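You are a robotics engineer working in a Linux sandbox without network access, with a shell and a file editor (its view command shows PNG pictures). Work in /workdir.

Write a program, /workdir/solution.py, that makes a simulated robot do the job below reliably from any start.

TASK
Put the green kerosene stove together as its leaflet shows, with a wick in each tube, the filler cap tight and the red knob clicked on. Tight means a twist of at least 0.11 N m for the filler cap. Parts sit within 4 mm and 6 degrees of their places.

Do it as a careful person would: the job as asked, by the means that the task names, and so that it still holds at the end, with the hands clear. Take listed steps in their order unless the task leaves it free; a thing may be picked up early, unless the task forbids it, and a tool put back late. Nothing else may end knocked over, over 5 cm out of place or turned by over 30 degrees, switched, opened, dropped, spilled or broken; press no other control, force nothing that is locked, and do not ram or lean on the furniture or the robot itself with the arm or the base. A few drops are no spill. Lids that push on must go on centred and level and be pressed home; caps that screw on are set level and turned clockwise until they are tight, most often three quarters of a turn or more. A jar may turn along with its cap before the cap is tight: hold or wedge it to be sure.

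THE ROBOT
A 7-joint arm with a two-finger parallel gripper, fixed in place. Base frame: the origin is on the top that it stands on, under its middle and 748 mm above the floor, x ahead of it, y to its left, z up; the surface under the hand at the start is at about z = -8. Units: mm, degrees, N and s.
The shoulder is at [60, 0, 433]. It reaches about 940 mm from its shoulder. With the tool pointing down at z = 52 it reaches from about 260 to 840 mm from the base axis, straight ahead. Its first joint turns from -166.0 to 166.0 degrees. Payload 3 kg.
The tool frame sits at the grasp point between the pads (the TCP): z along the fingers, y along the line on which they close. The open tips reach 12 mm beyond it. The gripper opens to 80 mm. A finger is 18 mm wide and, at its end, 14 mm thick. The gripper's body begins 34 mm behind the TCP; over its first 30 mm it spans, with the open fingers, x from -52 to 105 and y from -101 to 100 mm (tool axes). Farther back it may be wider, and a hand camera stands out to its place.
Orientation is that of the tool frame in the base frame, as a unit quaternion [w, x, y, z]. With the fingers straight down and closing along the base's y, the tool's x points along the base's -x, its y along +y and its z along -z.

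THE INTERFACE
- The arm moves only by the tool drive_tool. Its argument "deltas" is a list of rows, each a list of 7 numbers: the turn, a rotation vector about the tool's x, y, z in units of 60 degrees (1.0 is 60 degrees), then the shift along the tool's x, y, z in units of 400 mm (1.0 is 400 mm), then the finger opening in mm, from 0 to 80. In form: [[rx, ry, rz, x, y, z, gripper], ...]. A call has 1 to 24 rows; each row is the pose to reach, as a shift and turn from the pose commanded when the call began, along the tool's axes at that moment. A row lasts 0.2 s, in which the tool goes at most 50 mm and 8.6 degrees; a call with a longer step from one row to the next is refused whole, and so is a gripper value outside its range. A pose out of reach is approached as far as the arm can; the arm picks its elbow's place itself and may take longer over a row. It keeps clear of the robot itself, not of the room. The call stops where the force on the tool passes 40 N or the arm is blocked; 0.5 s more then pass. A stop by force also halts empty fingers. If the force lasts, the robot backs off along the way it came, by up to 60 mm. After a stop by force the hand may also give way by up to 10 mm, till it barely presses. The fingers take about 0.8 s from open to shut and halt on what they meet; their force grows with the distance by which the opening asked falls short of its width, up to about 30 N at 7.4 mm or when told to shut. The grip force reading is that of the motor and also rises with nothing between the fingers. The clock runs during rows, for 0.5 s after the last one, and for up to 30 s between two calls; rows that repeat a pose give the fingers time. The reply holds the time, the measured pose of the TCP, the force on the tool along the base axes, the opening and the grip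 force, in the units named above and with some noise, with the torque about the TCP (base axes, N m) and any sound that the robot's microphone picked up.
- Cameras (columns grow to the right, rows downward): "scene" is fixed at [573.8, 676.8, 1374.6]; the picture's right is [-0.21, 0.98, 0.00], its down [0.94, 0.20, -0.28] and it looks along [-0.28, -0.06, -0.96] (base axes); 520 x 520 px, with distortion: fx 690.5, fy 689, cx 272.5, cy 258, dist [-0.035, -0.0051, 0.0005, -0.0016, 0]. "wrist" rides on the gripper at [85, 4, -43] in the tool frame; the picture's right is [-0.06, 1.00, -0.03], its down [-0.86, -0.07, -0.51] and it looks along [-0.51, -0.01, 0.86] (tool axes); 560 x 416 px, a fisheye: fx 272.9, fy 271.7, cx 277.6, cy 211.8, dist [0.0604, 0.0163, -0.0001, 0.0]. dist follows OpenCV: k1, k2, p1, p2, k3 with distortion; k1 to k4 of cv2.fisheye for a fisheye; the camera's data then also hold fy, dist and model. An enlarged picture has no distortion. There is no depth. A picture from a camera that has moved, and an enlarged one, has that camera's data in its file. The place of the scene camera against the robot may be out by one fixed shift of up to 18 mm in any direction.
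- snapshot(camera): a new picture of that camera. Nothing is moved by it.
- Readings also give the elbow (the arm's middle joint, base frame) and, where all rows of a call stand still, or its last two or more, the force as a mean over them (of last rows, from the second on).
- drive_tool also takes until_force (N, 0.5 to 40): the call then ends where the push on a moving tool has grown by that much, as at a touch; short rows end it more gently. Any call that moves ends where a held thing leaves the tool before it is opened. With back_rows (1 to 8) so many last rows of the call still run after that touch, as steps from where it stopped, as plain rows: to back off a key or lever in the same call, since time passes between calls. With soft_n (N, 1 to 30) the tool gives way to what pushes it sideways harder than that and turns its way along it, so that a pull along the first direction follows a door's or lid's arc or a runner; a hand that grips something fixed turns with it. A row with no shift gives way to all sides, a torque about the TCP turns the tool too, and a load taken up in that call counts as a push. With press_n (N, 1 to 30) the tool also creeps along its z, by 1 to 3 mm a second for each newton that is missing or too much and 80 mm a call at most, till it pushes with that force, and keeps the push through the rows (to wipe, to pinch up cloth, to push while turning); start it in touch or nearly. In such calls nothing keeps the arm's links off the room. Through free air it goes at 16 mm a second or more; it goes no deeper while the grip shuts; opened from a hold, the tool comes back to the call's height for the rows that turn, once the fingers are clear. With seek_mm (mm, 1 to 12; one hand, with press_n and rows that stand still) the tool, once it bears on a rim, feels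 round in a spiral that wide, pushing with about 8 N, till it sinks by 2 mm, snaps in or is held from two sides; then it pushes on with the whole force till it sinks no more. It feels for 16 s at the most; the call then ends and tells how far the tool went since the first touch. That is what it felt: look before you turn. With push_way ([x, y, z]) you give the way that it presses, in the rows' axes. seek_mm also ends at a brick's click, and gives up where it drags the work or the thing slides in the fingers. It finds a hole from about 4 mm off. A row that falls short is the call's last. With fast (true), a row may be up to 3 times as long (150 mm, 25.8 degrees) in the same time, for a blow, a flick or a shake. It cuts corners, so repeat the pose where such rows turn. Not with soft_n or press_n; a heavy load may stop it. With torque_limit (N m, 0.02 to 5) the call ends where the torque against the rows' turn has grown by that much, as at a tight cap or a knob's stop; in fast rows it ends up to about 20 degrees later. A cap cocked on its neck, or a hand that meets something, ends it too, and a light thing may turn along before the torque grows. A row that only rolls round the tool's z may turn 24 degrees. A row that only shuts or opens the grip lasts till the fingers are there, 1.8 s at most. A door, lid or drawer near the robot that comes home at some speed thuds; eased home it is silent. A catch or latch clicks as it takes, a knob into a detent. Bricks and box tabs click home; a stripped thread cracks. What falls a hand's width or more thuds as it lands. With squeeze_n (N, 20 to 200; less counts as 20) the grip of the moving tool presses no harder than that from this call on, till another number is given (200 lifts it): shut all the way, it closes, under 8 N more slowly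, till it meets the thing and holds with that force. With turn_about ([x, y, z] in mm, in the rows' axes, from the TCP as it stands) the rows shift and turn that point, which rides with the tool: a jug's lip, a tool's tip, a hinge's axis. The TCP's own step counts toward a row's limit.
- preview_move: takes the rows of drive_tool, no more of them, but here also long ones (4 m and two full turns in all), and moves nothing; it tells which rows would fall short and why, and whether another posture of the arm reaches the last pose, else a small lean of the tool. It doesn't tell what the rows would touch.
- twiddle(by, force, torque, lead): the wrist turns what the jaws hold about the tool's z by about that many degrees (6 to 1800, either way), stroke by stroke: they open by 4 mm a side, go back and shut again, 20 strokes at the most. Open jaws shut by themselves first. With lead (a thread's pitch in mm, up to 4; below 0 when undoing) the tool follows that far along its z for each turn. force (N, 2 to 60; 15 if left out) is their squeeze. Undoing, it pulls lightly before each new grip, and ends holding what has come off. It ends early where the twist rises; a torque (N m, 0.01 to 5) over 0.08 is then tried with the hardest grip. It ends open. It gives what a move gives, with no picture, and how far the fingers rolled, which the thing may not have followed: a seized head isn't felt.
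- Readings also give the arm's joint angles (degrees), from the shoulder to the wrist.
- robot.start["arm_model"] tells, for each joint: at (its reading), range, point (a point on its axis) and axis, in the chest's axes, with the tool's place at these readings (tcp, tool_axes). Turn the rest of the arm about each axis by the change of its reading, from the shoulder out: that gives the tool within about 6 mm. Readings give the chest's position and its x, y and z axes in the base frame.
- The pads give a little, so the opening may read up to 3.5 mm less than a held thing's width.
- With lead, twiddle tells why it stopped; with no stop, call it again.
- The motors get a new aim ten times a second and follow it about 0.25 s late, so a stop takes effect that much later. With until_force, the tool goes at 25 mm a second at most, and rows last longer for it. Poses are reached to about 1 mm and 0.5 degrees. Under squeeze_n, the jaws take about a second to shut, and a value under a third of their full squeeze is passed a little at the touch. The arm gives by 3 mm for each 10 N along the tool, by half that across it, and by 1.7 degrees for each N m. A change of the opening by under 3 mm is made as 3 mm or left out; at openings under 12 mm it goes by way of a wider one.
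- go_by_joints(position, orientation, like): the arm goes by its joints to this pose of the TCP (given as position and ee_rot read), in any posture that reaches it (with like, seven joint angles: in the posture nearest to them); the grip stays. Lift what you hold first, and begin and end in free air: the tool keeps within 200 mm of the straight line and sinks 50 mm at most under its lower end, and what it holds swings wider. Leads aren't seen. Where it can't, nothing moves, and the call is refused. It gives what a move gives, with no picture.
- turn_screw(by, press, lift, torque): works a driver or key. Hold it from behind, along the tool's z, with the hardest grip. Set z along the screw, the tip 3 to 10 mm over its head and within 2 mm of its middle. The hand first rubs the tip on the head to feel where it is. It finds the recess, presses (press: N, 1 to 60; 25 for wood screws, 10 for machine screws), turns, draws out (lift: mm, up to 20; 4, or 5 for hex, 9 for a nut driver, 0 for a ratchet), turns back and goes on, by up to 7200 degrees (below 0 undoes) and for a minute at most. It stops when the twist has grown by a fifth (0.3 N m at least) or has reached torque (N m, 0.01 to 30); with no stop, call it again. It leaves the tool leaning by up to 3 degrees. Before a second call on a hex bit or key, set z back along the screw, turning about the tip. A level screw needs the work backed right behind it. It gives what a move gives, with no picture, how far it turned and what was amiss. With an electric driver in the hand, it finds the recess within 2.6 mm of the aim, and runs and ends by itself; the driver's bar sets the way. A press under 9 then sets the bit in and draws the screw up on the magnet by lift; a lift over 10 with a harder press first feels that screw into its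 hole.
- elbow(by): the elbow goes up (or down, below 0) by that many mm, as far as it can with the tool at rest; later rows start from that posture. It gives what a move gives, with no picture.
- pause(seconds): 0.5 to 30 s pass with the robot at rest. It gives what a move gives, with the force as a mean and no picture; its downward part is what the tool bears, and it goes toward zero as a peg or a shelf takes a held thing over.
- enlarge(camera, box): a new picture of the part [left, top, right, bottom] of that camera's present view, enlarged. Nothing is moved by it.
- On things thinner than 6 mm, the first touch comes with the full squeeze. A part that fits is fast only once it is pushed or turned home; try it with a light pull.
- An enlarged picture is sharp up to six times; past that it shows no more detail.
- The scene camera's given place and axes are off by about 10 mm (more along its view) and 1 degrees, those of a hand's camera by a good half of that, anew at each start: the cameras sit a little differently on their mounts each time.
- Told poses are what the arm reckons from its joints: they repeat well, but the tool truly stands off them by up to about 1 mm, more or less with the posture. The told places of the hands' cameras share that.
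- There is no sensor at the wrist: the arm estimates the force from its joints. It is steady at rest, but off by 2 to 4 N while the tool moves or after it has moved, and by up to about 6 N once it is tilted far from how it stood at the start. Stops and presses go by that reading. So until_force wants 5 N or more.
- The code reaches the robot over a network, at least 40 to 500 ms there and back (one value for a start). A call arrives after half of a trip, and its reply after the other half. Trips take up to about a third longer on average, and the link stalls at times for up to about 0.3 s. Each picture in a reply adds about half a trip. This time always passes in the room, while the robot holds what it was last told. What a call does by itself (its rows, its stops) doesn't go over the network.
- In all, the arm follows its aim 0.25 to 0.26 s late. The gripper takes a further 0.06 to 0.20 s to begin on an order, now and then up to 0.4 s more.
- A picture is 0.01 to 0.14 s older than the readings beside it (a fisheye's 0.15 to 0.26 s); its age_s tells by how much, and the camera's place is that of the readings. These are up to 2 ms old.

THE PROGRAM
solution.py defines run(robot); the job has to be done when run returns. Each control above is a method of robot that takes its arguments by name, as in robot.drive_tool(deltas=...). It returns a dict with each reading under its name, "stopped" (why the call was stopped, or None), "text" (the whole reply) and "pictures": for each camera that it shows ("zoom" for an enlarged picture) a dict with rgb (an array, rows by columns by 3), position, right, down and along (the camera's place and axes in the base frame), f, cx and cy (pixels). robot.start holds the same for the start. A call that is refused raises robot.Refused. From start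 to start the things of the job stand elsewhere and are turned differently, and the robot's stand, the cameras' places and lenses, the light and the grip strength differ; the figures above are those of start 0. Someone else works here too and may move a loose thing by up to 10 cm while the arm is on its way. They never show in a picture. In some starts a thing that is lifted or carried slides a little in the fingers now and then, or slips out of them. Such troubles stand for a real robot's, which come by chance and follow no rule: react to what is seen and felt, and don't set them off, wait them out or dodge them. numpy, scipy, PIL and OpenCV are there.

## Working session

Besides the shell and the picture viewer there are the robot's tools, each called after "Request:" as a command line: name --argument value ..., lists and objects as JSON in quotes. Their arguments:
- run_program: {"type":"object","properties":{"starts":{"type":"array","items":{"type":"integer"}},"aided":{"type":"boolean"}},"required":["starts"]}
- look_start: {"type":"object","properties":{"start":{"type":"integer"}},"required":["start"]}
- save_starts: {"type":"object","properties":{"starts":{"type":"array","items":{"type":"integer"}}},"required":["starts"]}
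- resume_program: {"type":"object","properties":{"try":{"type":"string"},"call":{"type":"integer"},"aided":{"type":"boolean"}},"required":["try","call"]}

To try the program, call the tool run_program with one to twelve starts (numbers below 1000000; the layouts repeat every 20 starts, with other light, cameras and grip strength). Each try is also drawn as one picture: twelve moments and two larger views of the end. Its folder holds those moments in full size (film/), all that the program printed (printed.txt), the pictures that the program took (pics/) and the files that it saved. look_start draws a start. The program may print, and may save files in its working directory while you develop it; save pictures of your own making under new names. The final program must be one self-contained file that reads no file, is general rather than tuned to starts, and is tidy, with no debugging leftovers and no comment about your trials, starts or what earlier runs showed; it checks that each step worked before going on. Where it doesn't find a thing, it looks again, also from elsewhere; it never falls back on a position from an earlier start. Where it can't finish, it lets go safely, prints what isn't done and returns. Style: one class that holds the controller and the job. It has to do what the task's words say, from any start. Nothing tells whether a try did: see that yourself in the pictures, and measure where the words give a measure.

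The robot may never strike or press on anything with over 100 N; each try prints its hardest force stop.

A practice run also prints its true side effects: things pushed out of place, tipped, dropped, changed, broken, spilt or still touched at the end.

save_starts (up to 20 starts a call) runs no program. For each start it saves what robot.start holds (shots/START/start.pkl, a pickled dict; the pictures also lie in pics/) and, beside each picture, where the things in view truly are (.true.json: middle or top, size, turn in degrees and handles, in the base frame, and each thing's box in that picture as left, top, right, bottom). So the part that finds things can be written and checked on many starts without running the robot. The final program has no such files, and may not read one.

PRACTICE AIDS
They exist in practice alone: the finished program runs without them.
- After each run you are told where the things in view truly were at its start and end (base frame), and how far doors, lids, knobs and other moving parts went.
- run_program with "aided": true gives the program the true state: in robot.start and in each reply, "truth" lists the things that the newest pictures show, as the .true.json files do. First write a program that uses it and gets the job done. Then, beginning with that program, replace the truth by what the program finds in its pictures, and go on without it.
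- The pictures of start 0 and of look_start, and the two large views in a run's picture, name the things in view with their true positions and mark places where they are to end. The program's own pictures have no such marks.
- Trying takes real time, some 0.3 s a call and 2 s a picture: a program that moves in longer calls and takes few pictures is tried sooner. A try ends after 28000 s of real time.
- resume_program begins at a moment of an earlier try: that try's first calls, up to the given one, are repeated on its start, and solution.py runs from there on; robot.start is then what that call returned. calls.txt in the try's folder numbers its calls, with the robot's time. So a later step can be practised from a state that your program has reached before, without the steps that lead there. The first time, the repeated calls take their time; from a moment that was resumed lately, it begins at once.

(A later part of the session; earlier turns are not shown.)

Request:
run_program --starts '[200,201,202,203,204,205,206,207,208,209,210,211]'

```text
start 200: the program ran to its end; ended at 1384 s after 501 calls; force stops 0; side effects: none; picture: runs/039_start200/film.png
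truly, at the start (base frame, mm): stove tank middle [168.0, 498.0, 50.0], turned 137.0 degrees; stove wick middle [99.0, 714.0, 25.0], turned -81.0 degrees; stove wick middle [65.0, 688.0, 25.0], turned -174.0 degrees; stove wick middle [72.0, 748.0, 25.0], turned 160.0 degrees; stove wick middle [39.0, 721.0, 25.0], turned -180.0 degrees; stove wick middle [46.0, 781.0, 25.0], turned 47.0 degrees; stove wick middle [13.0, 755.0, 25.0], turned -90.0 degrees; inner flame sleeve middle [-211.0, 667.0, 35.0], turned -61.0 degrees; outer flame sleeve middle [-94.0, 791.0, 42.0], turned 103.0 degrees; flame spreader middle [395.0, 460.0, 6.0], turned -66.0 degrees; heat shield middle [-19.0, 605.0, 50.0], turned 131.0 degrees; pot stand middle [340.0, 301.0, 64.0], turned 131.0 degrees; filler cap middle [170.0, 672.0, 0.0], turned -160.0 degrees; wick knob middle [506.0, 362.0, 1.0], turned 172.0 degrees; plunger middle [414.0, 166.0, 58.0], turned 98.0 degrees; barrel lid middle [505.0, 227.0, 1.0], turned 124.0 degrees
truly, at the end (base frame, mm): stove tank middle [168.0, 498.0, 50.0], turned 136.0 degrees; stove wick middle [143.0, 522.0, 104.0], turned -114.0 degrees; stove wick middle [193.0, 474.0, 104.0], turned 162.0 degrees; stove wick middle [135.0, 488.0, 104.0], turned 167.0 degrees; stove wick middle [201.0, 507.0, 104.0], turned 117.0 degrees; stove wick middle [160.0, 464.0, 104.0], turned -26.0 degrees; inner flame sleeve middle [169.0, 497.0, 119.0], turned -95.0 degrees; outer flame sleeve middle [169.0, 497.0, 115.0], turned 86.0 degrees; flame spreader middle [169.0, 498.0, 167.0], turned -139.0 degrees; heat shield middle [168.0, 498.0, 110.0], turned 63.0 degrees; pot stand middle [169.0, 498.0, 124.0], turned 137.0 degrees; filler cap middle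 [228.0, 561.0, 64.0], turned 166.0 degrees; wick knob middle [83.0, 518.0, 68.0], turned 139.0 degrees; stove leaflet middle [-70.0, 373.0, 120.0], turned 136.0 degrees
wick: the hand met something on its way down
The stove is put together.

start 201: the program ran to its end; ended at 1556 s after 619 calls; force stops 0; side effects: none; picture: runs/039_start201/film.png
truly, at the start (base frame, mm): stove tank middle [161.0, 479.0, 57.0], turned 52.0 degrees; stove wick middle [160.0, 705.0, 32.0], turned 44.0 degrees; stove wick middle [132.0, 673.0, 32.0], turned 178.0 degrees; stove wick middle [127.0, 733.0, 32.0], turned -177.0 degrees; stove wick middle [99.0, 700.0, 32.0], turned -159.0 degrees; stove wick middle [94.0, 760.0, 32.0], turned -47.0 degrees; stove wick middle [67.0, 727.0, 32.0], turned 28.0 degrees; inner flame sleeve middle [-26.0, 807.0, 41.0], turned -126.0 degrees; outer flame sleeve middle [-118.0, 710.0, 49.0], turned -145.0 degrees; flame spreader middle [523.0, 295.0, 12.0], turned -131.0 degrees; heat shield middle [-5.0, 604.0, 56.0], turned 144.0 degrees; pot stand middle [312.0, 249.0, 71.0], turned 177.0 degrees; filler cap middle [441.0, 368.0, 6.0], turned 82.0 degrees; wick knob middle [247.0, 648.0, 7.0], turned -161.0 degrees; barrel lid middle [469.0, 211.0, 7.0], turned 179.0 degrees; plunger middle [429.0, 76.0, 62.0], turned -165.0 degrees
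truly, at the end (base frame, mm): stove tank middle [162.0, 479.0, 57.0], turned 52.0 degrees; stove wick middle [175.0, 447.0, 111.0], turned 90.0 degrees; stove wick middle [140.0, 452.0, 111.0], turned 163.0 degrees; stove wick middle [183.0, 508.0, 111.0], turned -44.0 degrees; stove wick middle [196.0, 475.0, 111.0], turned -79.0 degrees; inner flame sleeve middle [161.0, 479.0, 127.0], turned 116.0 degrees; outer flame sleeve middle [161.0, 478.0, 122.0], turned 168.0 degrees; flame spreader middle [161.0, 479.0, 175.0], turned -79.0 degrees; heat shield middle [163.0, 479.0, 117.0], turned 116.0 degrees; pot stand middle [161.0, 479.0, 132.0], turned 172.0 degrees; filler cap middle [231.0, 426.0, 71.0], turned -24.0 degrees; wick knob middle [174.0, 567.0, 75.0], turned -159.0 degrees; stove leaflet middle [-119.0, 430.0, 126.0], turned 138.0 degrees; wick holder middle [113.0, 716.0, 11.0], turned 140.0 degrees
heat shield: it does not sit on its seat
heat shield: the hand met something on its way down
heat shield: the hand met something on its way down
The stove is put together.

start 202: the program ran to its end; ended at 1266 s after 527 calls; force stops 0; side effects: none; picture: runs/039_start202/film.png
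truly, at the start (base frame, mm): stove tank middle [86.0, 523.0, 55.0], turned 135.0 degrees; stove wick middle [80.0, 747.0, 30.0], turned 105.0 degrees; stove wick middle [52.0, 716.0, 30.0], turned 22.0 degrees; stove wick middle [49.0, 776.0, 30.0], turned 102.0 degrees; stove wick middle [21.0, 745.0, 30.0], turned 65.0 degrees; stove wick middle [19.0, 805.0, 30.0], turned -147.0 degrees; stove wick middle [-10.0, 774.0, 30.0], turned -26.0 degrees; inner flame sleeve middle [-130.0, 790.0, 39.0], turned -99.0 degrees; outer flame sleeve middle [-233.0, 744.0, 47.0], turned -140.0 degrees; flame spreader middle [404.0, 331.0, 11.0], turned 177.0 degrees; heat shield middle [-129.0, 613.0, 55.0], turned -52.0 degrees; pot stand middle [196.0, 247.0, 69.0], turned 161.0 degrees; filler cap middle [242.0, 474.0, 5.0], turned -92.0 degrees; wick knob middle [365.0, 456.0, 6.0], turned -44.0 degrees; stove leaflet middle [-233.0, 445.0, 129.0], turned 135.0 degrees; folded t-shirt middle [-520.0, 362.0, 38.0], turned -43.0 degrees
truly, at the end (base frame, mm): stove tank middle [86.0, 524.0, 55.0], turned 135.0 degrees; stove wick middle [62.0, 549.0, 108.0], turned 137.0 degrees; stove wick middle [53.0, 516.0, 108.0], turned -3.0 degrees; stove wick middle [110.0, 500.0, 108.0], turned 116.0 degrees; stove wick middle [77.0, 491.0, 108.0], turned 69.0 degrees; stove wick middle [120.0, 533.0, 108.0], turned -131.0 degrees; inner flame sleeve middle [87.0, 524.0, 124.0], turned 167.0 degrees; outer flame sleeve middle [86.0, 524.0, 119.0], turned -156.0 degrees; flame spreader middle [86.0, 524.0, 171.0], turned -138.0 degrees; heat shield middle [86.0, 525.0, 115.0], turned -89.0 degrees; pot stand middle [87.0, 524.0, 129.0], turned 135.0 degrees; filler cap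 middle [147.0, 585.0, 68.0], turned -39.0 degrees; wick knob middle [2.0, 547.0, 72.0], turned 20.0 degrees; wick holder middle [35.0, 761.0, 10.0], turned 137.0 degrees; stove leaflet middle [-233.0, 445.0, 129.0], turned 135.0 degrees
inner sleeve: it slipped out of the fingers
The stove is put together.

start 203: the program ran to its end; ended at 1117 s after 455 calls; force stops 0; side effects: none; picture: runs/039_start203/film.png
truly, at the start (base frame, mm): stove tank middle [423.0, 318.0, 48.0], turned 104.0 degrees; stove wick middle [525.0, 508.0, 24.0], turned -134.0 degrees; stove wick middle [484.0, 503.0, 24.0], turned 27.0 degrees; stove wick middle [520.0, 549.0, 24.0], turned 96.0 degrees; stove wick middle [479.0, 544.0, 24.0], turned -162.0 degrees; stove wick middle [515.0, 590.0, 24.0], turned 13.0 degrees; stove wick middle [474.0, 585.0, 24.0], turned -156.0 degrees; inner flame sleeve middle [536.0, 694.0, 33.0], turned -18.0 degrees; outer flame sleeve middle [395.0, 531.0, 40.0], turned -80.0 degrees; flame spreader middle [576.0, 49.0, 5.0], turned 64.0 degrees; heat shield middle [363.0, 662.0, 48.0], turned 96.0 degrees; pot stand middle [378.0, 46.0, 62.0], turned 177.0 degrees; filler cap middle [603.0, 311.0, -1.0], turned 71.0 degrees; wick knob middle [574.0, 146.0, 0.0], turned -151.0 degrees; plunger middle [480.0, -135.0, 50.0], turned 62.0 degrees; barrel lid middle [553.0, -124.0, 0.0], turned 124.0 degrees
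truly, at the end (base frame, mm): stove tank middle [423.0, 318.0, 48.0], turned 104.0 degrees; stove wick middle [391.0, 328.0, 101.0], turned 113.0 degrees; stove wick middle [448.0, 342.0, 101.0], turned 131.0 degrees; stove wick middle [415.0, 352.0, 101.0], turned 70.0 degrees; stove wick middle [432.0, 286.0, 101.0], turned 171.0 degrees; stove wick middle [399.0, 295.0, 101.0], turned -75.0 degrees; stove wick middle [456.0, 309.0, 101.0], turned 87.0 degrees; inner flame sleeve middle [424.0, 318.0, 116.0], turned -120.0 degrees; outer flame sleeve middle [422.0, 319.0, 112.0], turned -61.0 degrees; flame spreader middle [425.0, 318.0, 163.0], turned 38.0 degrees; heat shield middle [424.0, 319.0, 107.0], turned 92.0 degrees; pot stand middle [424.0, 319.0, 121.0], turned -136.0 degrees; filler cap middle [506.0, 339.0, 62.0], turned -147.0 degrees; stove leaflet middle [175.0, 458.0, 118.0], turned 94.0 degrees; wick holder middle [499.0, 546.0, 4.0], turned 97.0 degrees
The stove is put together.

start 204: the program ran to its end; ended at 1249 s after 501 calls; force stops 0; side effects: none; picture: runs/039_start204/film.png
truly, at the start (base frame, mm): stove tank middle [118.0, 447.0, 48.0], turned 129.0 degrees; stove wick middle [222.0, 583.0, 24.0], turned 50.0 degrees; stove wick middle [195.0, 555.0, 24.0], turned 178.0 degrees; stove wick middle [194.0, 610.0, 24.0], turned -41.0 degrees; stove wick middle [167.0, 583.0, 24.0], turned -174.0 degrees; stove wick middle [167.0, 638.0, 24.0], turned -155.0 degrees; stove wick middle [139.0, 610.0, 24.0], turned -169.0 degrees; inner flame sleeve middle [37.0, 722.0, 33.0], turned 31.0 degrees; outer flame sleeve middle [-132.0, 699.0, 40.0], turned 107.0 degrees; flame spreader middle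 [420.0, 326.0, 7.0], turned 113.0 degrees; heat shield middle [288.0, 224.0, 47.0], turned 129.0 degrees; pot stand middle [-21.0, 600.0, 60.0], turned 160.0 degrees; filler cap middle [544.0, 226.0, 1.0], turned 22.0 degrees; wick knob middle [289.0, 477.0, 2.0], turned 35.0 degrees; stove leaflet middle [-169.0, 401.0, 122.0], turned 131.0 degrees; wick holder middle [181.0, 596.0, 6.0], turned 135.0 degrees
truly, at the end (base frame, mm): stove tank middle [118.0, 447.0, 48.0], turned 128.0 degrees; stove wick middle [98.0, 473.0, 97.0], turned 68.0 degrees; stove wick middle [107.0, 418.0, 97.0], turned -35.0 degrees; stove wick middle [150.0, 452.0, 97.0], turned 134.0 degrees; stove wick middle [86.0, 443.0, 97.0], turned 107.0 degrees; stove wick middle [137.0, 422.0, 97.0], turned 168.0 degrees; inner flame sleeve middle [118.0, 446.0, 111.0], turned 79.0 degrees; outer flame sleeve middle [117.0, 447.0, 107.0], turned 76.0 degrees; flame spreader middle [118.0, 446.0, 156.0], turned 152.0 degrees; heat shield middle [118.0, 448.0, 103.0], turned 151.0 degrees; pot stand middle [119.0, 447.0, 116.0], turned 128.0 degrees; filler cap middle [181.0, 497.0, 60.0], turned 96.0 degrees; wick knob middle [43.0, 477.0, 64.0], turned 5.0 degrees; wick holder middle [180.0, 596.0, 6.0], turned 135.0 degrees; stove leaflet middle [-169.0, 401.0, 122.0], turned 131.0 degrees
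red knob: it isn't where it was
The stove is put together.

start 205: the program ran to its end; ended at 1477 s after 591 calls; force stops 0; side effects: none; picture: runs/039_start205/film.png
truly, at the start (base frame, mm): stove tank middle [92.0, 468.0, 50.0], turned 154.0 degrees; stove wick middle [95.0, 676.0, 26.0], turned -81.0 degrees; stove wick middle [61.0, 656.0, 26.0], turned -17.0 degrees; stove wick middle [75.0, 711.0, 26.0], turned 3.0 degrees; stove wick middle [41.0, 690.0, 26.0], turned -139.0 degrees; stove wick middle [54.0, 745.0, 26.0], turned 178.0 degrees; stove wick middle [20.0, 724.0, 26.0], turned 11.0 degrees; inner flame sleeve middle [-20.0, 780.0, 36.0], turned -157.0 degrees; outer flame sleeve middle [-227.0, 702.0, 43.0], turned 148.0 degrees; flame spreader middle [336.0, 397.0, 8.0], turned 179.0 degrees; heat shield middle [271.0, 251.0, 50.0], turned -136.0 degrees; pot stand middle [-65.0, 612.0, 63.0], turned 133.0 degrees; filler cap middle [397.0, 459.0, 3.0], turned 103.0 degrees; wick knob middle [475.0, 383.0, 4.0], turned -121.0 degrees; stove leaflet middle [-177.0, 419.0, 121.0], turned 138.0 degrees; wick holder middle [58.0, 700.0, 7.0], turned 121.0 degrees
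truly, at the end (base frame, mm): stove tank middle [92.0, 468.0, 50.0], turned 154.0 degrees; stove wick middle [62.0, 483.0, 101.0], turned -87.0 degrees; stove wick middle [121.0, 454.0, 101.0], turned -34.0 degrees; stove wick middle [64.0, 451.0, 101.0], turned -44.0 degrees; stove wick middle [119.0, 487.0, 101.0], turned 155.0 degrees; stove wick middle [94.0, 436.0, 101.0], turned 141.0 degrees; inner flame sleeve middle [92.0, 469.0, 115.0], turned 107.0 degrees; outer flame sleeve middle [91.0, 468.0, 111.0], turned 178.0 degrees; flame spreader middle [92.0, 468.0, 160.0], turned -78.0 degrees; heat shield middle [91.0, 469.0, 107.0], turned -103.0 degrees; pot stand middle [92.0, 468.0, 120.0], turned 153.0 degrees; filler cap middle [128.0, 542.0, 63.0], turned -43.0 degrees; wick knob middle [9.0, 463.0, 67.0], turned -57.0 degrees; stove leaflet middle [-177.0, 419.0, 121.0], turned 138.0 degrees; wick holder middle [57.0, 700.0, 7.0], turned 121.0 degrees
filler cap: it isn't where it was
spreader: it slipped out of the fingers
The stove is put together.

start 206: the program ran to its end; ended at 1085 s after 447 calls; force stops 0; side effects: none; picture: runs/039_start206/film.png
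truly, at the start (base frame, mm): stove tank middle [154.0, 450.0, 52.0], turned 135.0 degrees; stove wick middle [172.0, 644.0, 27.0], turned -31.0 degrees; stove wick middle [143.0, 615.0, 27.0], turned 43.0 degrees; stove wick middle [143.0, 674.0, 27.0], turned 9.0 degrees; stove wick middle [114.0, 644.0, 27.0], turned -47.0 degrees; stove wick middle [114.0, 703.0, 27.0], turned -101.0 degrees; stove wick middle [84.0, 674.0, 27.0], turned -3.0 degrees; inner flame sleeve middle [4.0, 795.0, 36.0], turned 170.0 degrees; outer flame sleeve middle [-162.0, 646.0, 44.0], turned -146.0 degrees; flame spreader middle [535.0, 341.0, 8.0], turned -60.0 degrees; heat shield middle [-7.0, 595.0, 51.0], turned 154.0 degrees; pot stand middle [355.0, 216.0, 65.0], turned 122.0 degrees; filler cap middle [226.0, 604.0, 2.0], turned -129.0 degrees; wick knob middle [396.0, 471.0, 3.0], turned 51.0 degrees; stove leaflet middle [-137.0, 399.0, 123.0], turned 139.0 degrees; folded t-shirt middle [-408.0, 283.0, 36.0], turned -40.0 degrees
truly, at the end (base frame, mm): stove tank middle [154.0, 450.0, 52.0], turned 135.0 degrees; stove wick middle [145.0, 418.0, 104.0], turned 4.0 degrees; stove wick middle [178.0, 427.0, 104.0], turned 38.0 degrees; stove wick middle [130.0, 475.0, 104.0], turned -7.0 degrees; stove wick middle [187.0, 459.0, 104.0], turned -122.0 degrees; stove wick middle [122.0, 442.0, 104.0], turned -166.0 degrees; inner flame sleeve middle [155.0, 451.0, 119.0], turned 155.0 degrees; outer flame sleeve middle [154.0, 451.0, 115.0], turned -149.0 degrees; flame spreader middle [155.0, 450.0, 166.0], turned -15.0 degrees; heat shield middle [154.0, 450.0, 110.0], turned 89.0 degrees; pot stand middle [155.0, 451.0, 124.0], turned 135.0 degrees; filler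 cap middle [214.0, 510.0, 65.0], turned -58.0 degrees; wick knob middle [71.0, 473.0, 69.0], turned 116.0 degrees; stove leaflet middle [-137.0, 399.0, 123.0], turned 139.0 degrees; wick holder middle [128.0, 659.0, 7.0], turned 135.0 degrees
The stove is put together.

start 207: the program ran to its end; ended at 1169 s after 458 calls; force stops 0; side effects: none; picture: runs/039_start207/film.png
truly, at the start (base frame, mm): stove tank middle [185.0, 501.0, 49.0], turned 127.0 degrees; stove wick middle [169.0, 717.0, 24.0], turned 52.0 degrees; stove wick middle [138.0, 687.0, 24.0], turned -175.0 degrees; stove wick middle [140.0, 748.0, 24.0], turned -146.0 degrees; stove wick middle [109.0, 718.0, 24.0], turned -24.0 degrees; stove wick middle [110.0, 778.0, 24.0], turned -19.0 degrees; stove wick middle [79.0, 749.0, 24.0], turned 53.0 degrees; inner flame sleeve middle [27.0, 811.0, 33.0], turned -162.0 degrees; outer flame sleeve middle [-96.0, 751.0, 41.0], turned 40.0 degrees; flame spreader middle [376.0, 299.0, 4.0], turned 35.0 degrees; heat shield middle [-22.0, 617.0, 49.0], turned 120.0 degrees; pot stand middle [227.0, 257.0, 63.0], turned 140.0 degrees; filler cap middle [360.0, 365.0, -2.0], turned 128.0 degrees; wick knob middle [504.0, 425.0, -1.0], turned 71.0 degrees; barrel lid middle [451.0, 254.0, 0.0], turned 171.0 degrees; plunger middle [386.0, 124.0, 51.0], turned 167.0 degrees
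truly, at the end (base frame, mm): stove tank middle [186.0, 501.0, 49.0], turned 127.0 degrees; stove wick middle [207.0, 473.0, 103.0], turned 48.0 degrees; stove wick middle [172.0, 470.0, 103.0], turned 161.0 degrees; stove wick middle [151.0, 498.0, 103.0], turned -98.0 degrees; stove wick middle [221.0, 506.0, 103.0], turned -42.0 degrees; inner flame sleeve middle [186.0, 501.0, 119.0], turned -176.0 degrees; outer flame sleeve middle [187.0, 501.0, 114.0], turned 17.0 degrees; flame spreader middle [186.0, 500.0, 167.0], turned 31.0 degrees; heat shield middle [187.0, 501.0, 109.0], turned -13.0 degrees; pot stand middle [185.0, 502.0, 124.0], turned 127.0 degrees; filler cap middle [256.0, 553.0, 63.0], turned 95.0 degrees; wick knob middle [105.0, 536.0, 67.0], turned 128.0 degrees; wick holder middle [124.0, 733.0, 3.0], turned 134.0 degrees
The stove is put together.

start 208: the program ran to its end; ended at 1271 s after 525 calls; force stops 0; side effects: none; picture: runs/039_start208/film.png
truly, at the start (base frame, mm): stove tank middle [439.0, 327.0, 49.0], turned 76.0 degrees; stove wick middle [587.0, 504.0, 24.0], turned 134.0 degrees; stove wick middle [546.0, 498.0, 24.0], turned -169.0 degrees; stove wick middle [580.0, 546.0, 24.0], turned 18.0 degrees; stove wick middle [539.0, 539.0, 24.0], turned -99.0 degrees; stove wick middle [574.0, 587.0, 24.0], turned 122.0 degrees; stove wick middle [532.0, 580.0, 24.0], turned 164.0 degrees; inner flame sleeve middle [508.0, 700.0, 34.0], turned 131.0 degrees; outer flame sleeve middle [352.0, 695.0, 41.0], turned -1.0 degrees; flame spreader middle [585.0, -40.0, 5.0], turned 154.0 degrees; heat shield middle [370.0, 558.0, 49.0], turned 87.0 degrees; pot stand middle [380.0, 26.0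, 63.0], turned -169.0 degrees; filler cap middle [613.0, 305.0, -1.0], turned 155.0 degrees; wick knob middle [523.0, 114.0, 0.0], turned 137.0 degrees; wick holder middle [560.0, 542.0, 4.0], turned 99.0 degrees; stove leaflet middle [175.0, 475.0, 118.0], turned 92.0 degrees
truly, at the end (base frame, mm): stove tank middle [440.0, 327.0, 49.0], turned 76.0 degrees; stove wick middle [415.0, 351.0, 102.0], turned 137.0 degrees; stove wick middle [407.0, 318.0, 102.0], turned 24.0 degrees; stove wick middle [432.0, 294.0, 102.0], turned -119.0 degrees; stove wick middle [465.0, 303.0, 102.0], turned 71.0 degrees; inner flame sleeve middle [441.0, 327.0, 117.0], turned 27.0 degrees; outer flame sleeve middle [439.0, 327.0, 113.0], turned -9.0 degrees; flame spreader middle [440.0, 327.0, 165.0], turned -159.0 degrees; heat shield middle [441.0, 327.0, 108.0], turned 73.0 degrees; pot stand middle [440.0, 328.0, 122.0], turned -164.0 degrees; filler cap middle [523.0, 307.0, 63.0], turned 95.0 degrees; stove leaflet middle [175.0, 475.0, 118.0], turned 92.0 degrees; wick holder middle [560.0, 542.0, 4.0], turned 99.0 degrees
pot stand: it slipped out of the fingers
The stove is put together.

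start 209: the program ran to its end; ended at 1355 s after 534 calls; force stops 0; side effects: none; picture: runs/039_start209/film.png
truly, at the start (base frame, mm): stove tank middle [248.0, 479.0, 46.0], turned 150.0 degrees; stove wick middle [244.0, 711.0, 23.0], turned -91.0 degrees; stove wick middle [213.0, 688.0, 23.0], turned -2.0 degrees; stove wick middle [221.0, 742.0, 23.0], turned -149.0 degrees; stove wick middle [190.0, 719.0, 23.0], turned -68.0 degrees; stove wick middle [197.0, 773.0, 23.0], turned -77.0 degrees; stove wick middle [166.0, 749.0, 23.0], turned -145.0 degrees; inner flame sleeve middle [69.0, 773.0, 32.0], turned 159.0 degrees; outer flame sleeve middle [-76.0, 690.0, 39.0], turned 154.0 degrees; flame spreader middle [419.0, 529.0, 5.0], turned -144.0 degrees; heat shield middle [99.0, 596.0, 46.0], turned 138.0 degrees; pot stand middle [368.0, 252.0, 58.0], turned 147.0 degrees; filler cap middle [618.0, 318.0, 0.0], turned 119.0 degrees; wick knob middle [519.0, 317.0, 1.0], turned -163.0 degrees; plunger middle [508.0, 169.0, 60.0], turned -178.0 degrees; barrel lid middle [559.0, 238.0, 2.0], turned 91.0 degrees
truly, at the end (base frame, mm): stove tank middle [247.0, 479.0, 46.0], turned 150.0 degrees; stove wick middle [220.0, 495.0, 95.0], turned -131.0 degrees; stove wick middle [275.0, 463.0, 95.0], turned -11.0 degrees; stove wick middle [220.0, 463.0, 95.0], turned 161.0 degrees; stove wick middle [275.0, 495.0, 95.0], turned -136.0 degrees; stove wick middle [248.0, 447.0, 95.0], turned -157.0 degrees; inner flame sleeve middle [247.0, 479.0, 109.0], turned 139.0 degrees; outer flame sleeve middle [247.0, 479.0, 105.0], turned 115.0 degrees; flame spreader middle [248.0, 479.0, 153.0], turned 157.0 degrees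; heat shield middle [248.0, 479.0, 101.0], turned 143.0 degrees; pot stand middle [247.0, 480.0, 114.0], turned 150.0 degrees; filler cap middle [287.0, 548.0, 58.0], turned -2.0 degrees; wick knob middle [167.0, 479.0, 62.0], turned 152.0 degrees; stove leaflet middle [-12.0, 398.0, 118.0], turned 135.0 degrees; wick holder middle [205.0, 730.0, 4.0], turned 127.0 degrees
wick: the hand met something on its way down
The stove is put together.

start 210: the program ran to its end; ended at 1510 s after 578 calls; force stops 3, the hardest at 48 N; side effects: none; picture: runs/039_start210/film.png
truly, at the start (base frame, mm): stove tank middle [415.0, 298.0, 49.0], turned 99.0 degrees; stove wick middle [562.0, 485.0, 25.0], turned -165.0 degrees; stove wick middle [524.0, 477.0, 25.0], turned -122.0 degrees; stove wick middle [554.0, 523.0, 25.0], turned 91.0 degrees; stove wick middle [516.0, 515.0, 25.0], turned 4.0 degrees; stove wick middle [547.0, 561.0, 25.0], turned -168.0 degrees; stove wick middle [509.0, 553.0, 25.0], turned -88.0 degrees; inner flame sleeve middle [501.0, 633.0, 34.0], turned 25.0 degrees; outer flame sleeve middle [303.0, 662.0, 41.0], turned 31.0 degrees; flame spreader middle [536.0, -49.0, 8.0], turned -42.0 degrees; heat shield middle [335.0, 24.0, 48.0], turned 9.0 degrees; pot stand middle [364.0, 508.0, 61.0], turned 94.0 degrees; filler cap middle [556.0, 129.0, 2.0], turned 19.0 degrees; wick knob middle [558.0, 177.0, 3.0], turned -103.0 degrees; stove leaflet middle [122.0, 418.0, 125.0], turned 94.0 degrees; folded t-shirt middle [-153.0, 583.0, 36.0], turned -86.0 degrees
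truly, at the end (base frame, mm): stove tank middle [414.0, 296.0, 49.0], turned 99.0 degrees; stove wick middle [385.0, 308.0, 98.0], turned -151.0 degrees; stove wick middle [390.0, 276.0, 98.0], turned 90.0 degrees; stove wick middle [439.0, 317.0, 98.0], turned 14.0 degrees; stove wick middle [420.0, 265.0, 98.0], turned 171.0 degrees; stove wick middle [445.0, 285.0, 98.0], turned -139.0 degrees; inner flame sleeve middle [414.0, 297.0, 112.0], turned -42.0 degrees; outer flame sleeve middle [449.0, 91.0, 47.0], turned 94.0 degrees; flame spreader middle [414.0, 296.0, 156.0], turned 10.0 degrees; heat shield middle [335.0, 24.0, 48.0], turned 9.0 degrees; pot stand middle [473.0, 91.0, 80.0], turned 93.0 degrees; filler cap middle [493.0, 309.0, 61.0], turned 16.0 degrees; barrel lid middle [499.0, -138.0, 5.0], turned 93.0 degrees; plunger middle [339.0, -121.0, 55.0], turned 98.0 degrees; cross handle middle [586.0, -219.0, 8.0], turned 103.0 degrees
outer sleeve: it slipped out of the fingers
outer sleeve: the tank isn't seen where it was
outer sleeve: the tank was not found
outer sleeve: the tank was not found
outer sleeve: the tank was not found
outer sleeve: the tank was not found
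Stopped: the outer sleeve could not be put on. Not done: outer sleeve, heat shield, pot stand
While letting go: the hand was stopped on its way
While letting go: the hand was stopped on its way
While letting go: it slipped out of the fingers

start 211: the program ran to its end; ended at 1047 s after 446 calls; force stops 0; side effects: none; picture: runs/039_start211/film.png
truly, at the start (base frame, mm): stove tank middle [268.0, 467.0, 50.0], turned 144.0 degrees; stove wick middle [212.0, 673.0, 26.0], turned 98.0 degrees; stove wick middle [173.0, 672.0, 26.0], turned 8.0 degrees; stove wick middle [211.0, 713.0, 26.0], turned -173.0 degrees; stove wick middle [172.0, 712.0, 26.0], turned 19.0 degrees; stove wick middle [210.0, 753.0, 26.0], turned 101.0 degrees; stove wick middle [170.0, 752.0, 26.0], turned -99.0 degrees; inner flame sleeve middle [39.0, 798.0, 35.0], turned 5.0 degrees; outer flame sleeve middle [121.0, 555.0, 42.0], turned -145.0 degrees; flame spreader middle [310.0, 649.0, 8.0], turned 138.0 degrees; heat shield middle [-75.0, 683.0, 49.0], turned 149.0 degrees; pot stand middle [492.0, 320.0, 63.0], turned -41.0 degrees; filler cap middle [441.0, 522.0, 2.0], turned -31.0 degrees; wick knob middle [383.0, 552.0, 3.0], turned 48.0 degrees; barrel lid middle [533.0, 171.0, 4.0], turned 100.0 degrees; plunger middle [418.0, 111.0, 56.0], turned 154.0 degrees
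truly, at the end (base frame, mm): stove tank middle [267.0, 467.0, 50.0], turned 144.0 degrees; stove wick middle [297.0, 481.0, 100.0], turned -68.0 degrees; stove wick middle [264.0, 435.0, 100.0], turned 172.0 degrees; stove wick middle [237.0, 453.0, 100.0], turned 4.0 degrees; stove wick middle [294.0, 448.0, 100.0], turned 45.0 degrees; stove wick middle [240.0, 487.0, 100.0], turned -115.0 degrees; inner flame sleeve middle [267.0, 468.0, 115.0], turned -91.0 degrees; outer flame sleeve middle [268.0, 467.0, 111.0], turned 148.0 degrees; flame spreader middle [268.0, 467.0, 160.0], turned 12.0 degrees; heat shield middle [267.0, 468.0, 106.0], turned 124.0 degrees; pot stand middle [267.0, 467.0, 120.0], turned 24.0 degrees; filler cap middle [315.0, 533.0, 63.0], turned -129.0 degrees; wick knob middle [185.0, 475.0, 66.0], turned 2.0 degrees; stove leaflet middle [-5.0, 364.0, 123.0], turned 135.0 degrees; wick holder middle [191.0, 713.0, 7.0], turned 92.0 degrees
The stove is put together.
```

View /workdir/runs/039_start210/film.png

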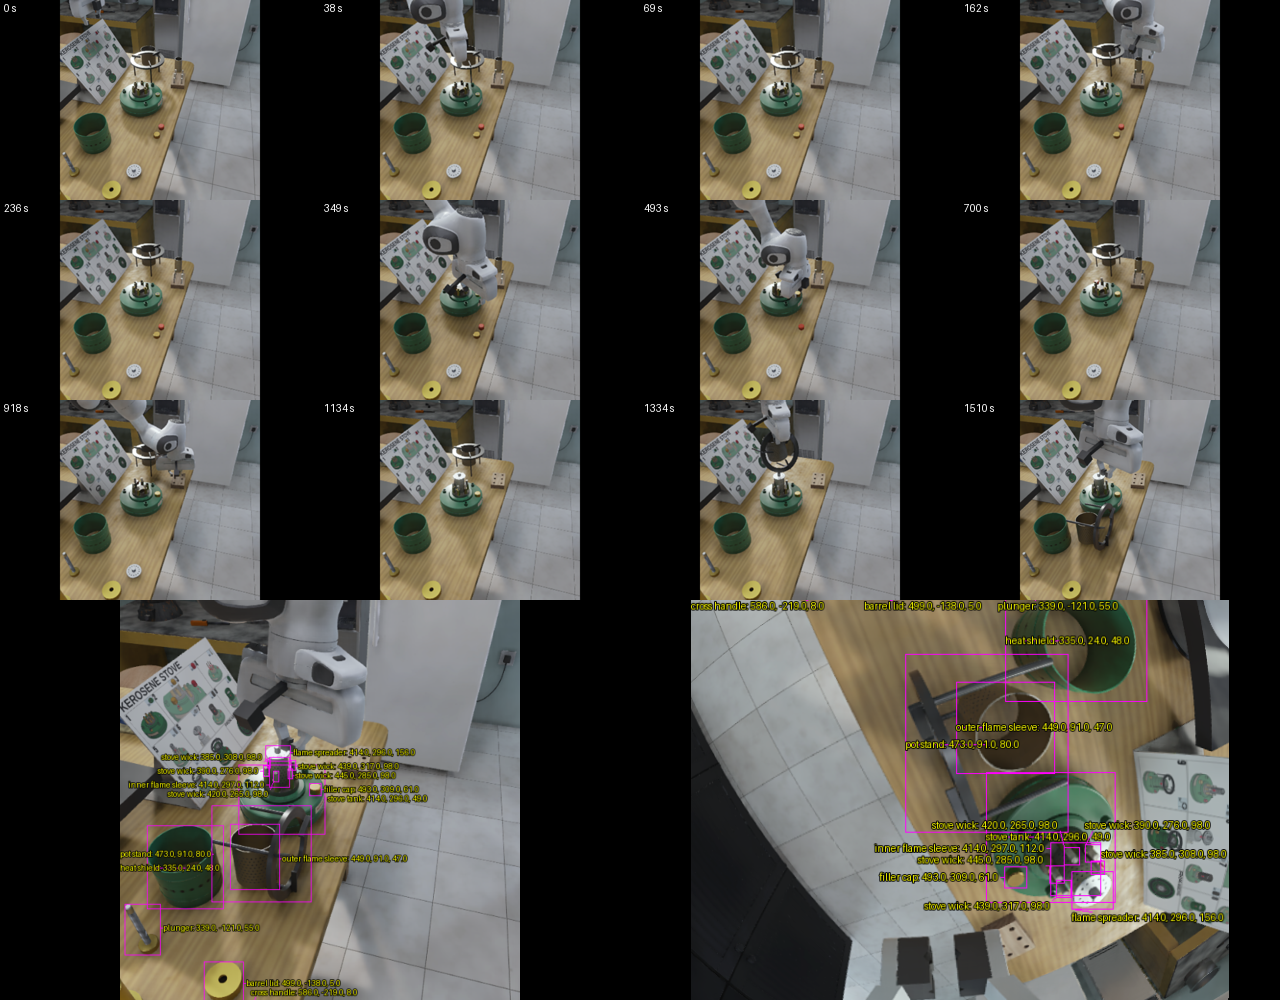

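```bash
cd /workdir; cp solution.py dev/solution_p28_clean.py; ls runs/039_start210; cat runs/039_start210/printed.txt; tail -130 runs/039_start210/calls.txt | cut -c1-200
```

```text
calls.txt
film
film.png
pics
printed.txt
solution.py
outer sleeve: it slipped out of the fingers
outer sleeve: the tank isn't seen where it was
outer sleeve: the tank was not found
outer sleeve: the tank was not found
outer sleeve: the tank was not found
outer sleeve: the tank was not found
Stopped: the outer sleeve could not be put on. Not done: outer sleeve, heat shield, pot stand
While letting go: the hand was stopped on its way
While letting go: the hand was stopped on its way
While letting go: it slipped out of the fingers
444 1106.8 s snapshot
445 1108.8 s go_by_joints
446 1109.3 s snapshot
447 1111.4 s go_by_joints
448 1111.8 s snapshot
449 1113.9 s go_by_joints
450 1114.3 s snapshot
451 1116.4 s go_by_joints
452 1116.9 s snapshot
453 1118.9 s go_by_joints
454 1119.4 s snapshot
455 1121.4 s go_by_joints
456 1121.9 s snapshot
457 1123.9 s go_by_joints
458 1124.4 s snapshot
459 1126.4 s go_by_joints
460 1126.9 s snapshot
461 1128.9 s go_by_joints
462 1129.4 s snapshot
463 1131.4 s go_by_joints
464 1131.9 s snapshot
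465 1134.1 s go_by_joints
466 1134.6 s snapshot
467 1136.6 s go_by_joints
468 1137.1 s snapshot
469 1153.2 s drive_tool
470 1157.5 s drive_tool
471 1158.0 s enlarge
472 1170.4 s drive_tool
473 1170.8 s enlarge
474 1181.9 s drive_tool
475 1185.2 s drive_tool
476 1185.7 s enlarge
477 1193.4 s drive_tool
478 1197.5 s drive_tool
479 1198.0 s enlarge
480 1199.1 s drive_tool
481 1199.6 s enlarge
482 1202.9 s go_by_joints
483 1203.4 s enlarge
484 1206.3 s drive_tool
485 1206.7 s enlarge
486 1219.8 s go_by_joints
487 1220.3 s enlarge
488 1222.2 s drive_tool
489 1222.7 s enlarge
490 1226.7 s go_by_joints
491 1227.2 s enlarge
492 1229.8 s go_by_joints
493 1230.3 s enlarge
494 1241.9 s go_by_joints
495 1242.4 s enlarge
496 1244.5 s drive_tool
497 1245.0 s enlarge
498 1249.2 s go_by_joints
499 1249.7 s enlarge
500 1252.3 s go_by_joints
501 1252.8 s enlarge
502 1264.2 s go_by_joints
503 1264.6 s snapshot
504 1289.7 s drive_tool
505 1290.2 s enlarge
506 1293.3 s drive_tool
507 1293.8 s enlarge
508 1297.8 s drive_tool
509 1298.9 s drive_tool
510 1300.5 s drive_tool
511 1306.4 s drive_tool
512 1307.7 s drive_tool
513 1308.1 s snapshot
514 1310.6 s drive_tool
515 1311.9 s drive_tool
516 1314.0 s drive_tool
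517 1314.5 s enlarge
518 1323.4 s drive_tool
519 1323.9 s enlarge
520 1333.7 s drive_tool
521 1337.0 s drive_tool
522 1337.5 s enlarge
523 1344.3 s drive_tool
524 1344.8 s enlarge
525 1350.5 s drive_tool
526 1351.8 s drive_tool
527 1353.9 s drive_tool
528 1354.4 s enlarge
529 1363.1 s drive_tool
530 1363.6 s enlarge
531 1371.8 s drive_tool
532 1372.2 s enlarge
533 1381.6 s drive_tool
534 1382.1 s enlarge
535 1387.8 s drive_tool
536 1389.1 s drive_tool
537 1391.2 s drive_tool
538 1391.7 s enlarge
539 1400.6 s drive_tool
540 1401.0 s enlarge
541 1410.9 s drive_tool
542 1414.2 s drive_tool
543 1414.7 s enlarge
544 1421.9 s drive_tool
545 1422.3 s enlarge
546 1428.2 s drive_tool
547 1429.5 s drive_tool
548 1431.8 s drive_tool
549 1432.3 s enlarge
550 1441.4 s drive_tool
551 1441.8 s enlarge
552 1450.3 s drive_tool
553 1450.8 s enlarge
554 1460.4 s drive_tool
555 1460.9 s enlarge
556 1466.8 s drive_tool
557 1468.0 s drive_tool
558 1468.5 s snapshot
559 1475.7 s drive_tool
560 1477.3 s drive_tool
561 1479.0 s drive_tool
562 1479.5 s snapshot
563 1487.9 s drive_tool
564 1489.5 s drive_tool
565 1491.1 s drive_tool
566 1493.7 s drive_tool
567 1494.1 s snapshot
568 1501.5 s drive_tool
569 1502.5 s drive_tool
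570 1504.2 s drive_tool
571 1506.5 s drive_tool
572 1508.2 s drive_tool
573 1509.5 s drive_tool
```

```bash
cd /workdir; ls runs/039_start210/film; ls runs/039_start210/pics | wc -l; ls runs/039_start210/pics | tail -130 | grep png | tr '\n' ' '; sed -n 410,445p runs/039_start210/calls.txt | tr '\n' ';'
```

```text
00_0s.png
01_38s.png
02_69s.png
03_162s.png
04_236s.png
05_349s.png
06_493s.png
07_700s.png
08_918s.png
09_1134s.png
10_1334s.png
11_1510s.png
358
444_zoom.png 447_wrist.png 450_zoom.png 452_wrist.png 458_wrist.png 461_wrist.png 469_zoom.png 472_wrist.png 475_zoom.png 477_wrist.png 487_zoom.png 489_zoom.png 492_wrist.png 494_wrist.png 496_wrist.png 498_wrist.png 500_wrist.png 502_wrist.png 504_wrist.png 506_wrist.png 508_wrist.png 510_wrist.png 512_wrist.png 514_wrist.png 516_wrist.png 519_wrist.png 521_wrist.png 524_zoom.png 526_zoom.png 529_zoom.png 534_zoom.png 537_zoom.png 539_zoom.png 542_zoom.png 544_zoom.png 547_zoom.png 549_zoom.png 551_zoom.png 553_zoom.png 556_zoom.png 558_zoom.png 560_zoom.png 563_wrist.png 565_zoom.png 567_zoom.png 573_wrist.png 577_zoom.png 579_zoom.png 583_zoom.png 585_zoom.png 589_zoom.png 591_zoom.png 593_zoom.png 595_zoom.png 599_zoom.png 601_zoom.png 605_zoom.png 607_zoom.png 611_zoom.png 613_zoom.png 615_zoom.png 617_zoom.png 620_wrist.png 624_wrist.png 630_wrist.png 410 1031.8 s snapshot;411 1033.4 s drive_tool;412 1034.5 s drive_tool;413 1035.5 s drive_tool;414 1037.6 s drive_tool;415 1038.7 s drive_tool;416 1040.2 s drive_tool;417 1042.5 s drive_tool;418 1043.0 s enlarge;419 1045.4 s drive_tool;420 1047.9 s go_by_joints;421 1048.4 s snapshot;422 1066.3 s drive_tool;423 1067.6 s drive_tool;424 1068.1 s enlarge;425 1071.2 s drive_tool;426 1071.7 s snapshot;427 1075.7 s drive_tool;428 1076.8 s drive_tool;429 1078.1 s drive_tool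;430 1079.2 s drive_tool;431 1080.9 s drive_tool;432 1083.6 s drive_tool;433 1089.5 s drive_tool;434 1090.5 s drive_tool;435 1091.0 s enlarge;436 1093.4 s drive_tool;437 1093.9 s enlarge;438 1096.8 s drive_tool;439 1100.5 s go_by_joints;440 1101.0 s snapshot;441 1103.0 s go_by_joints;442 1103.5 s snapshot;443 1106.3 s go_by_joints;444 1106.8 s snapshot;445 1108.8 s go_by_joints;
```

```bash
cd /workdir; wc -l src/*; grep -n "^def \|^class \|    def " solution.py | awk -F'def |class ' '{print $1 $2}' | cut -c1-110 | tr '\n' ';' | sed 's/self, //g; s/  */ /g'
```

```text
  299 src/1_head.py
  500 src/2_vision.py
  788 src/3_job.py
 1587 total
18:polar(radius, angle):;22:drum(radius, low, high, edges, at=(0.0, 0.0), bore=0.0):;27:grasp(tips, width, mirror, aside=0.0, floor=0.0):;92:cheapest(options):;97:wrap(angle):;101:unit(v):;105:bearing(v):;109:frame(place=(0, 0, 0), turn=(0, 0, 0)):;117:spin(angle):;121:turn_of(pose):;125:upended(pose, height):;130:tilt_of(pose):;134:carry(pose, points):;138:raised(pose, by):;142:at_least(pose, height):;146:apart(one, other):;150:turned(offsets, angle):;156:downward(place, heading, pitch=0.0, roll=0.0):;163:heading_of(tool):;167:azimuth(place):;171:around_base(around, radius, height):;175:distance_out(place):;179:wrist_turn(tool):;184:wrist_of(tool):;189:reach_of(tool):;194:reachable(tool):;199:eased(tool):;207:in_rows(start, poses):;217:path(start, end, step):;229:long_path(start, end, step):;235:finger_boxes(opening):;242:body_boxes(tool):;251:tips_height(tool, opening):;255:box_points(middle, half, spacing):;260:crowding(tool, opening, points, table):;272:righting(held):;279:inside(points, region):;285:skyline(tops, spread):;287: cells(points):;296:columns(tops, floor):;304:camera_pose(picture):;311:make_view(picture, fix):;319:project(view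, points):;331:blank_hand(view, tool, opening):;342:sample(image, pixels):;349:slopes(image):;355:edginess(tensor, nx, ny):;363:colour_at(view, pose, height, radius):;369:brassiness(view, pose, height):;376:model_of(shape, scale, fitted=()):;385:circle(at, radius, height, count):;389:hull_of(model, pose):;396:ball_of(model, pose):;403:hidden(view, points, model, pose):;422:outline(model, pose, view, screened=True):;449:normals(view, points, tangents):;455:match(view, model, pose, trials, blur=0.0):;469:shows(view, model, pose, least=0.42):;474:find_edges(view, model, pose, reach):;494:misses(view, pose, edges):;498:soft_misses(view, pose, edges):;503:support(view, model, pose, within=1.2):;511:refine(views, model, pose, give, pivot=None, reaches=(4, 2.5, 2)):;516: moved(x):;526:refit(view, model, pose, trials, give, pivot=None):;536:ground_grid(low, high, step):;540:shifted(image, by):;544:rim_map(views, grid, rims):;569:peaks(score, grid, spacing, most):;579:best_pattern(score, grid, patterns):;588:has_colour(view, model, pose):;604:stand_up(view, model, foot):;616:rims_of(model, level):;620:spot(view, model, near, span, most=3):;629:relief(views, grid, table):;655:with_boards(points, table):;681:novelty(earlier, views, grid, height):;693:edge_maps(view, shrink):;702:rough_poses(views, model, near, table):;725:polish(views, model, pose):;739:rested(model, pose, table):;749:spot_fallen(views, model, near, table, known):;751: plausible(pose):;765:spot_bare_tank(view, near):;779:solve_mount(views, sightings):;785: unpack(x):;788: residuals(x):;804:StoveJob:;807: __init__(robot):;830: note(reply):;837: rows(poses):;842: drive(poses, **options):;854: follow(poses, **options):;864: move(goal, step=40, **options):;867: feel(goal, step=10):;876: settle(goal):;881: grip(squeeze=200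):;890: release(self):;897: obstacles(*without):;903: nearby(pose, *without):;908: route(goal):;917: lift(placed):;933: rise(by):;936: go_by_joints(goal, like):;943: swing(goal):;953: unhook(self):;961: wound_up(self):;965: fly(goal):;978: lower(goal, step=10):;982: best_in_reach(options):;995: stove(self):;998: look(point=None, radius=95):;1016: hover(around, radius, height, target):;1021: overview(around, radius):;1025: screens(*without):;1030: facing(point, heading, distance, pitch=0.0, roll=0.0):;1035: inspect(model, pose, earlier=()):;1057: calibrate(self):;1069: measure_tank(near):;1093: track_tank(view, give=1.5):;1101: find_tank(self):;1116: wanted(kind):;1121: survey(missing=None, effort=0):;1139: is_unchanged(kind):;1152: find(kind, views, grid, effort):;1177: find_fallen(kind, views, grid, effort):;1187: search(kind, place, least=0.72):;1206: surveyed(places, margin=-8):;1212: taken(pose):;1217: grips(part):;1243: plan_grip(part, *without):;1253: strain(tool, opening, points):;1259: pick(kind):;1271: choose(kind, leave):;1282: free_places(due):;1297: stances(self):;1309: set_down(due):;1333: take(part):;1354: confirm(part):;1369: track_load(view):;1382: plan_turn(seat, clear):;1393: seat_pose(seat):;1396: seated_tool(seat, turn):;1400: lowest(tool, kind):;1404: line_up(give):;1410: place(kind, seat):;1432: press(point, forces):;1447: plan_strokes(place):;1456: twist(self):;1464: tighten(seat):;1485: locate(kind, seat):;1501: is_home(pose, seat):;1507: secure(kind, seat, pose):;1527: withdraw(self):;1539: let_go(self):;1549: fit(kind, seat):;1573: assemble(self):;1586:run(robot):;
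```

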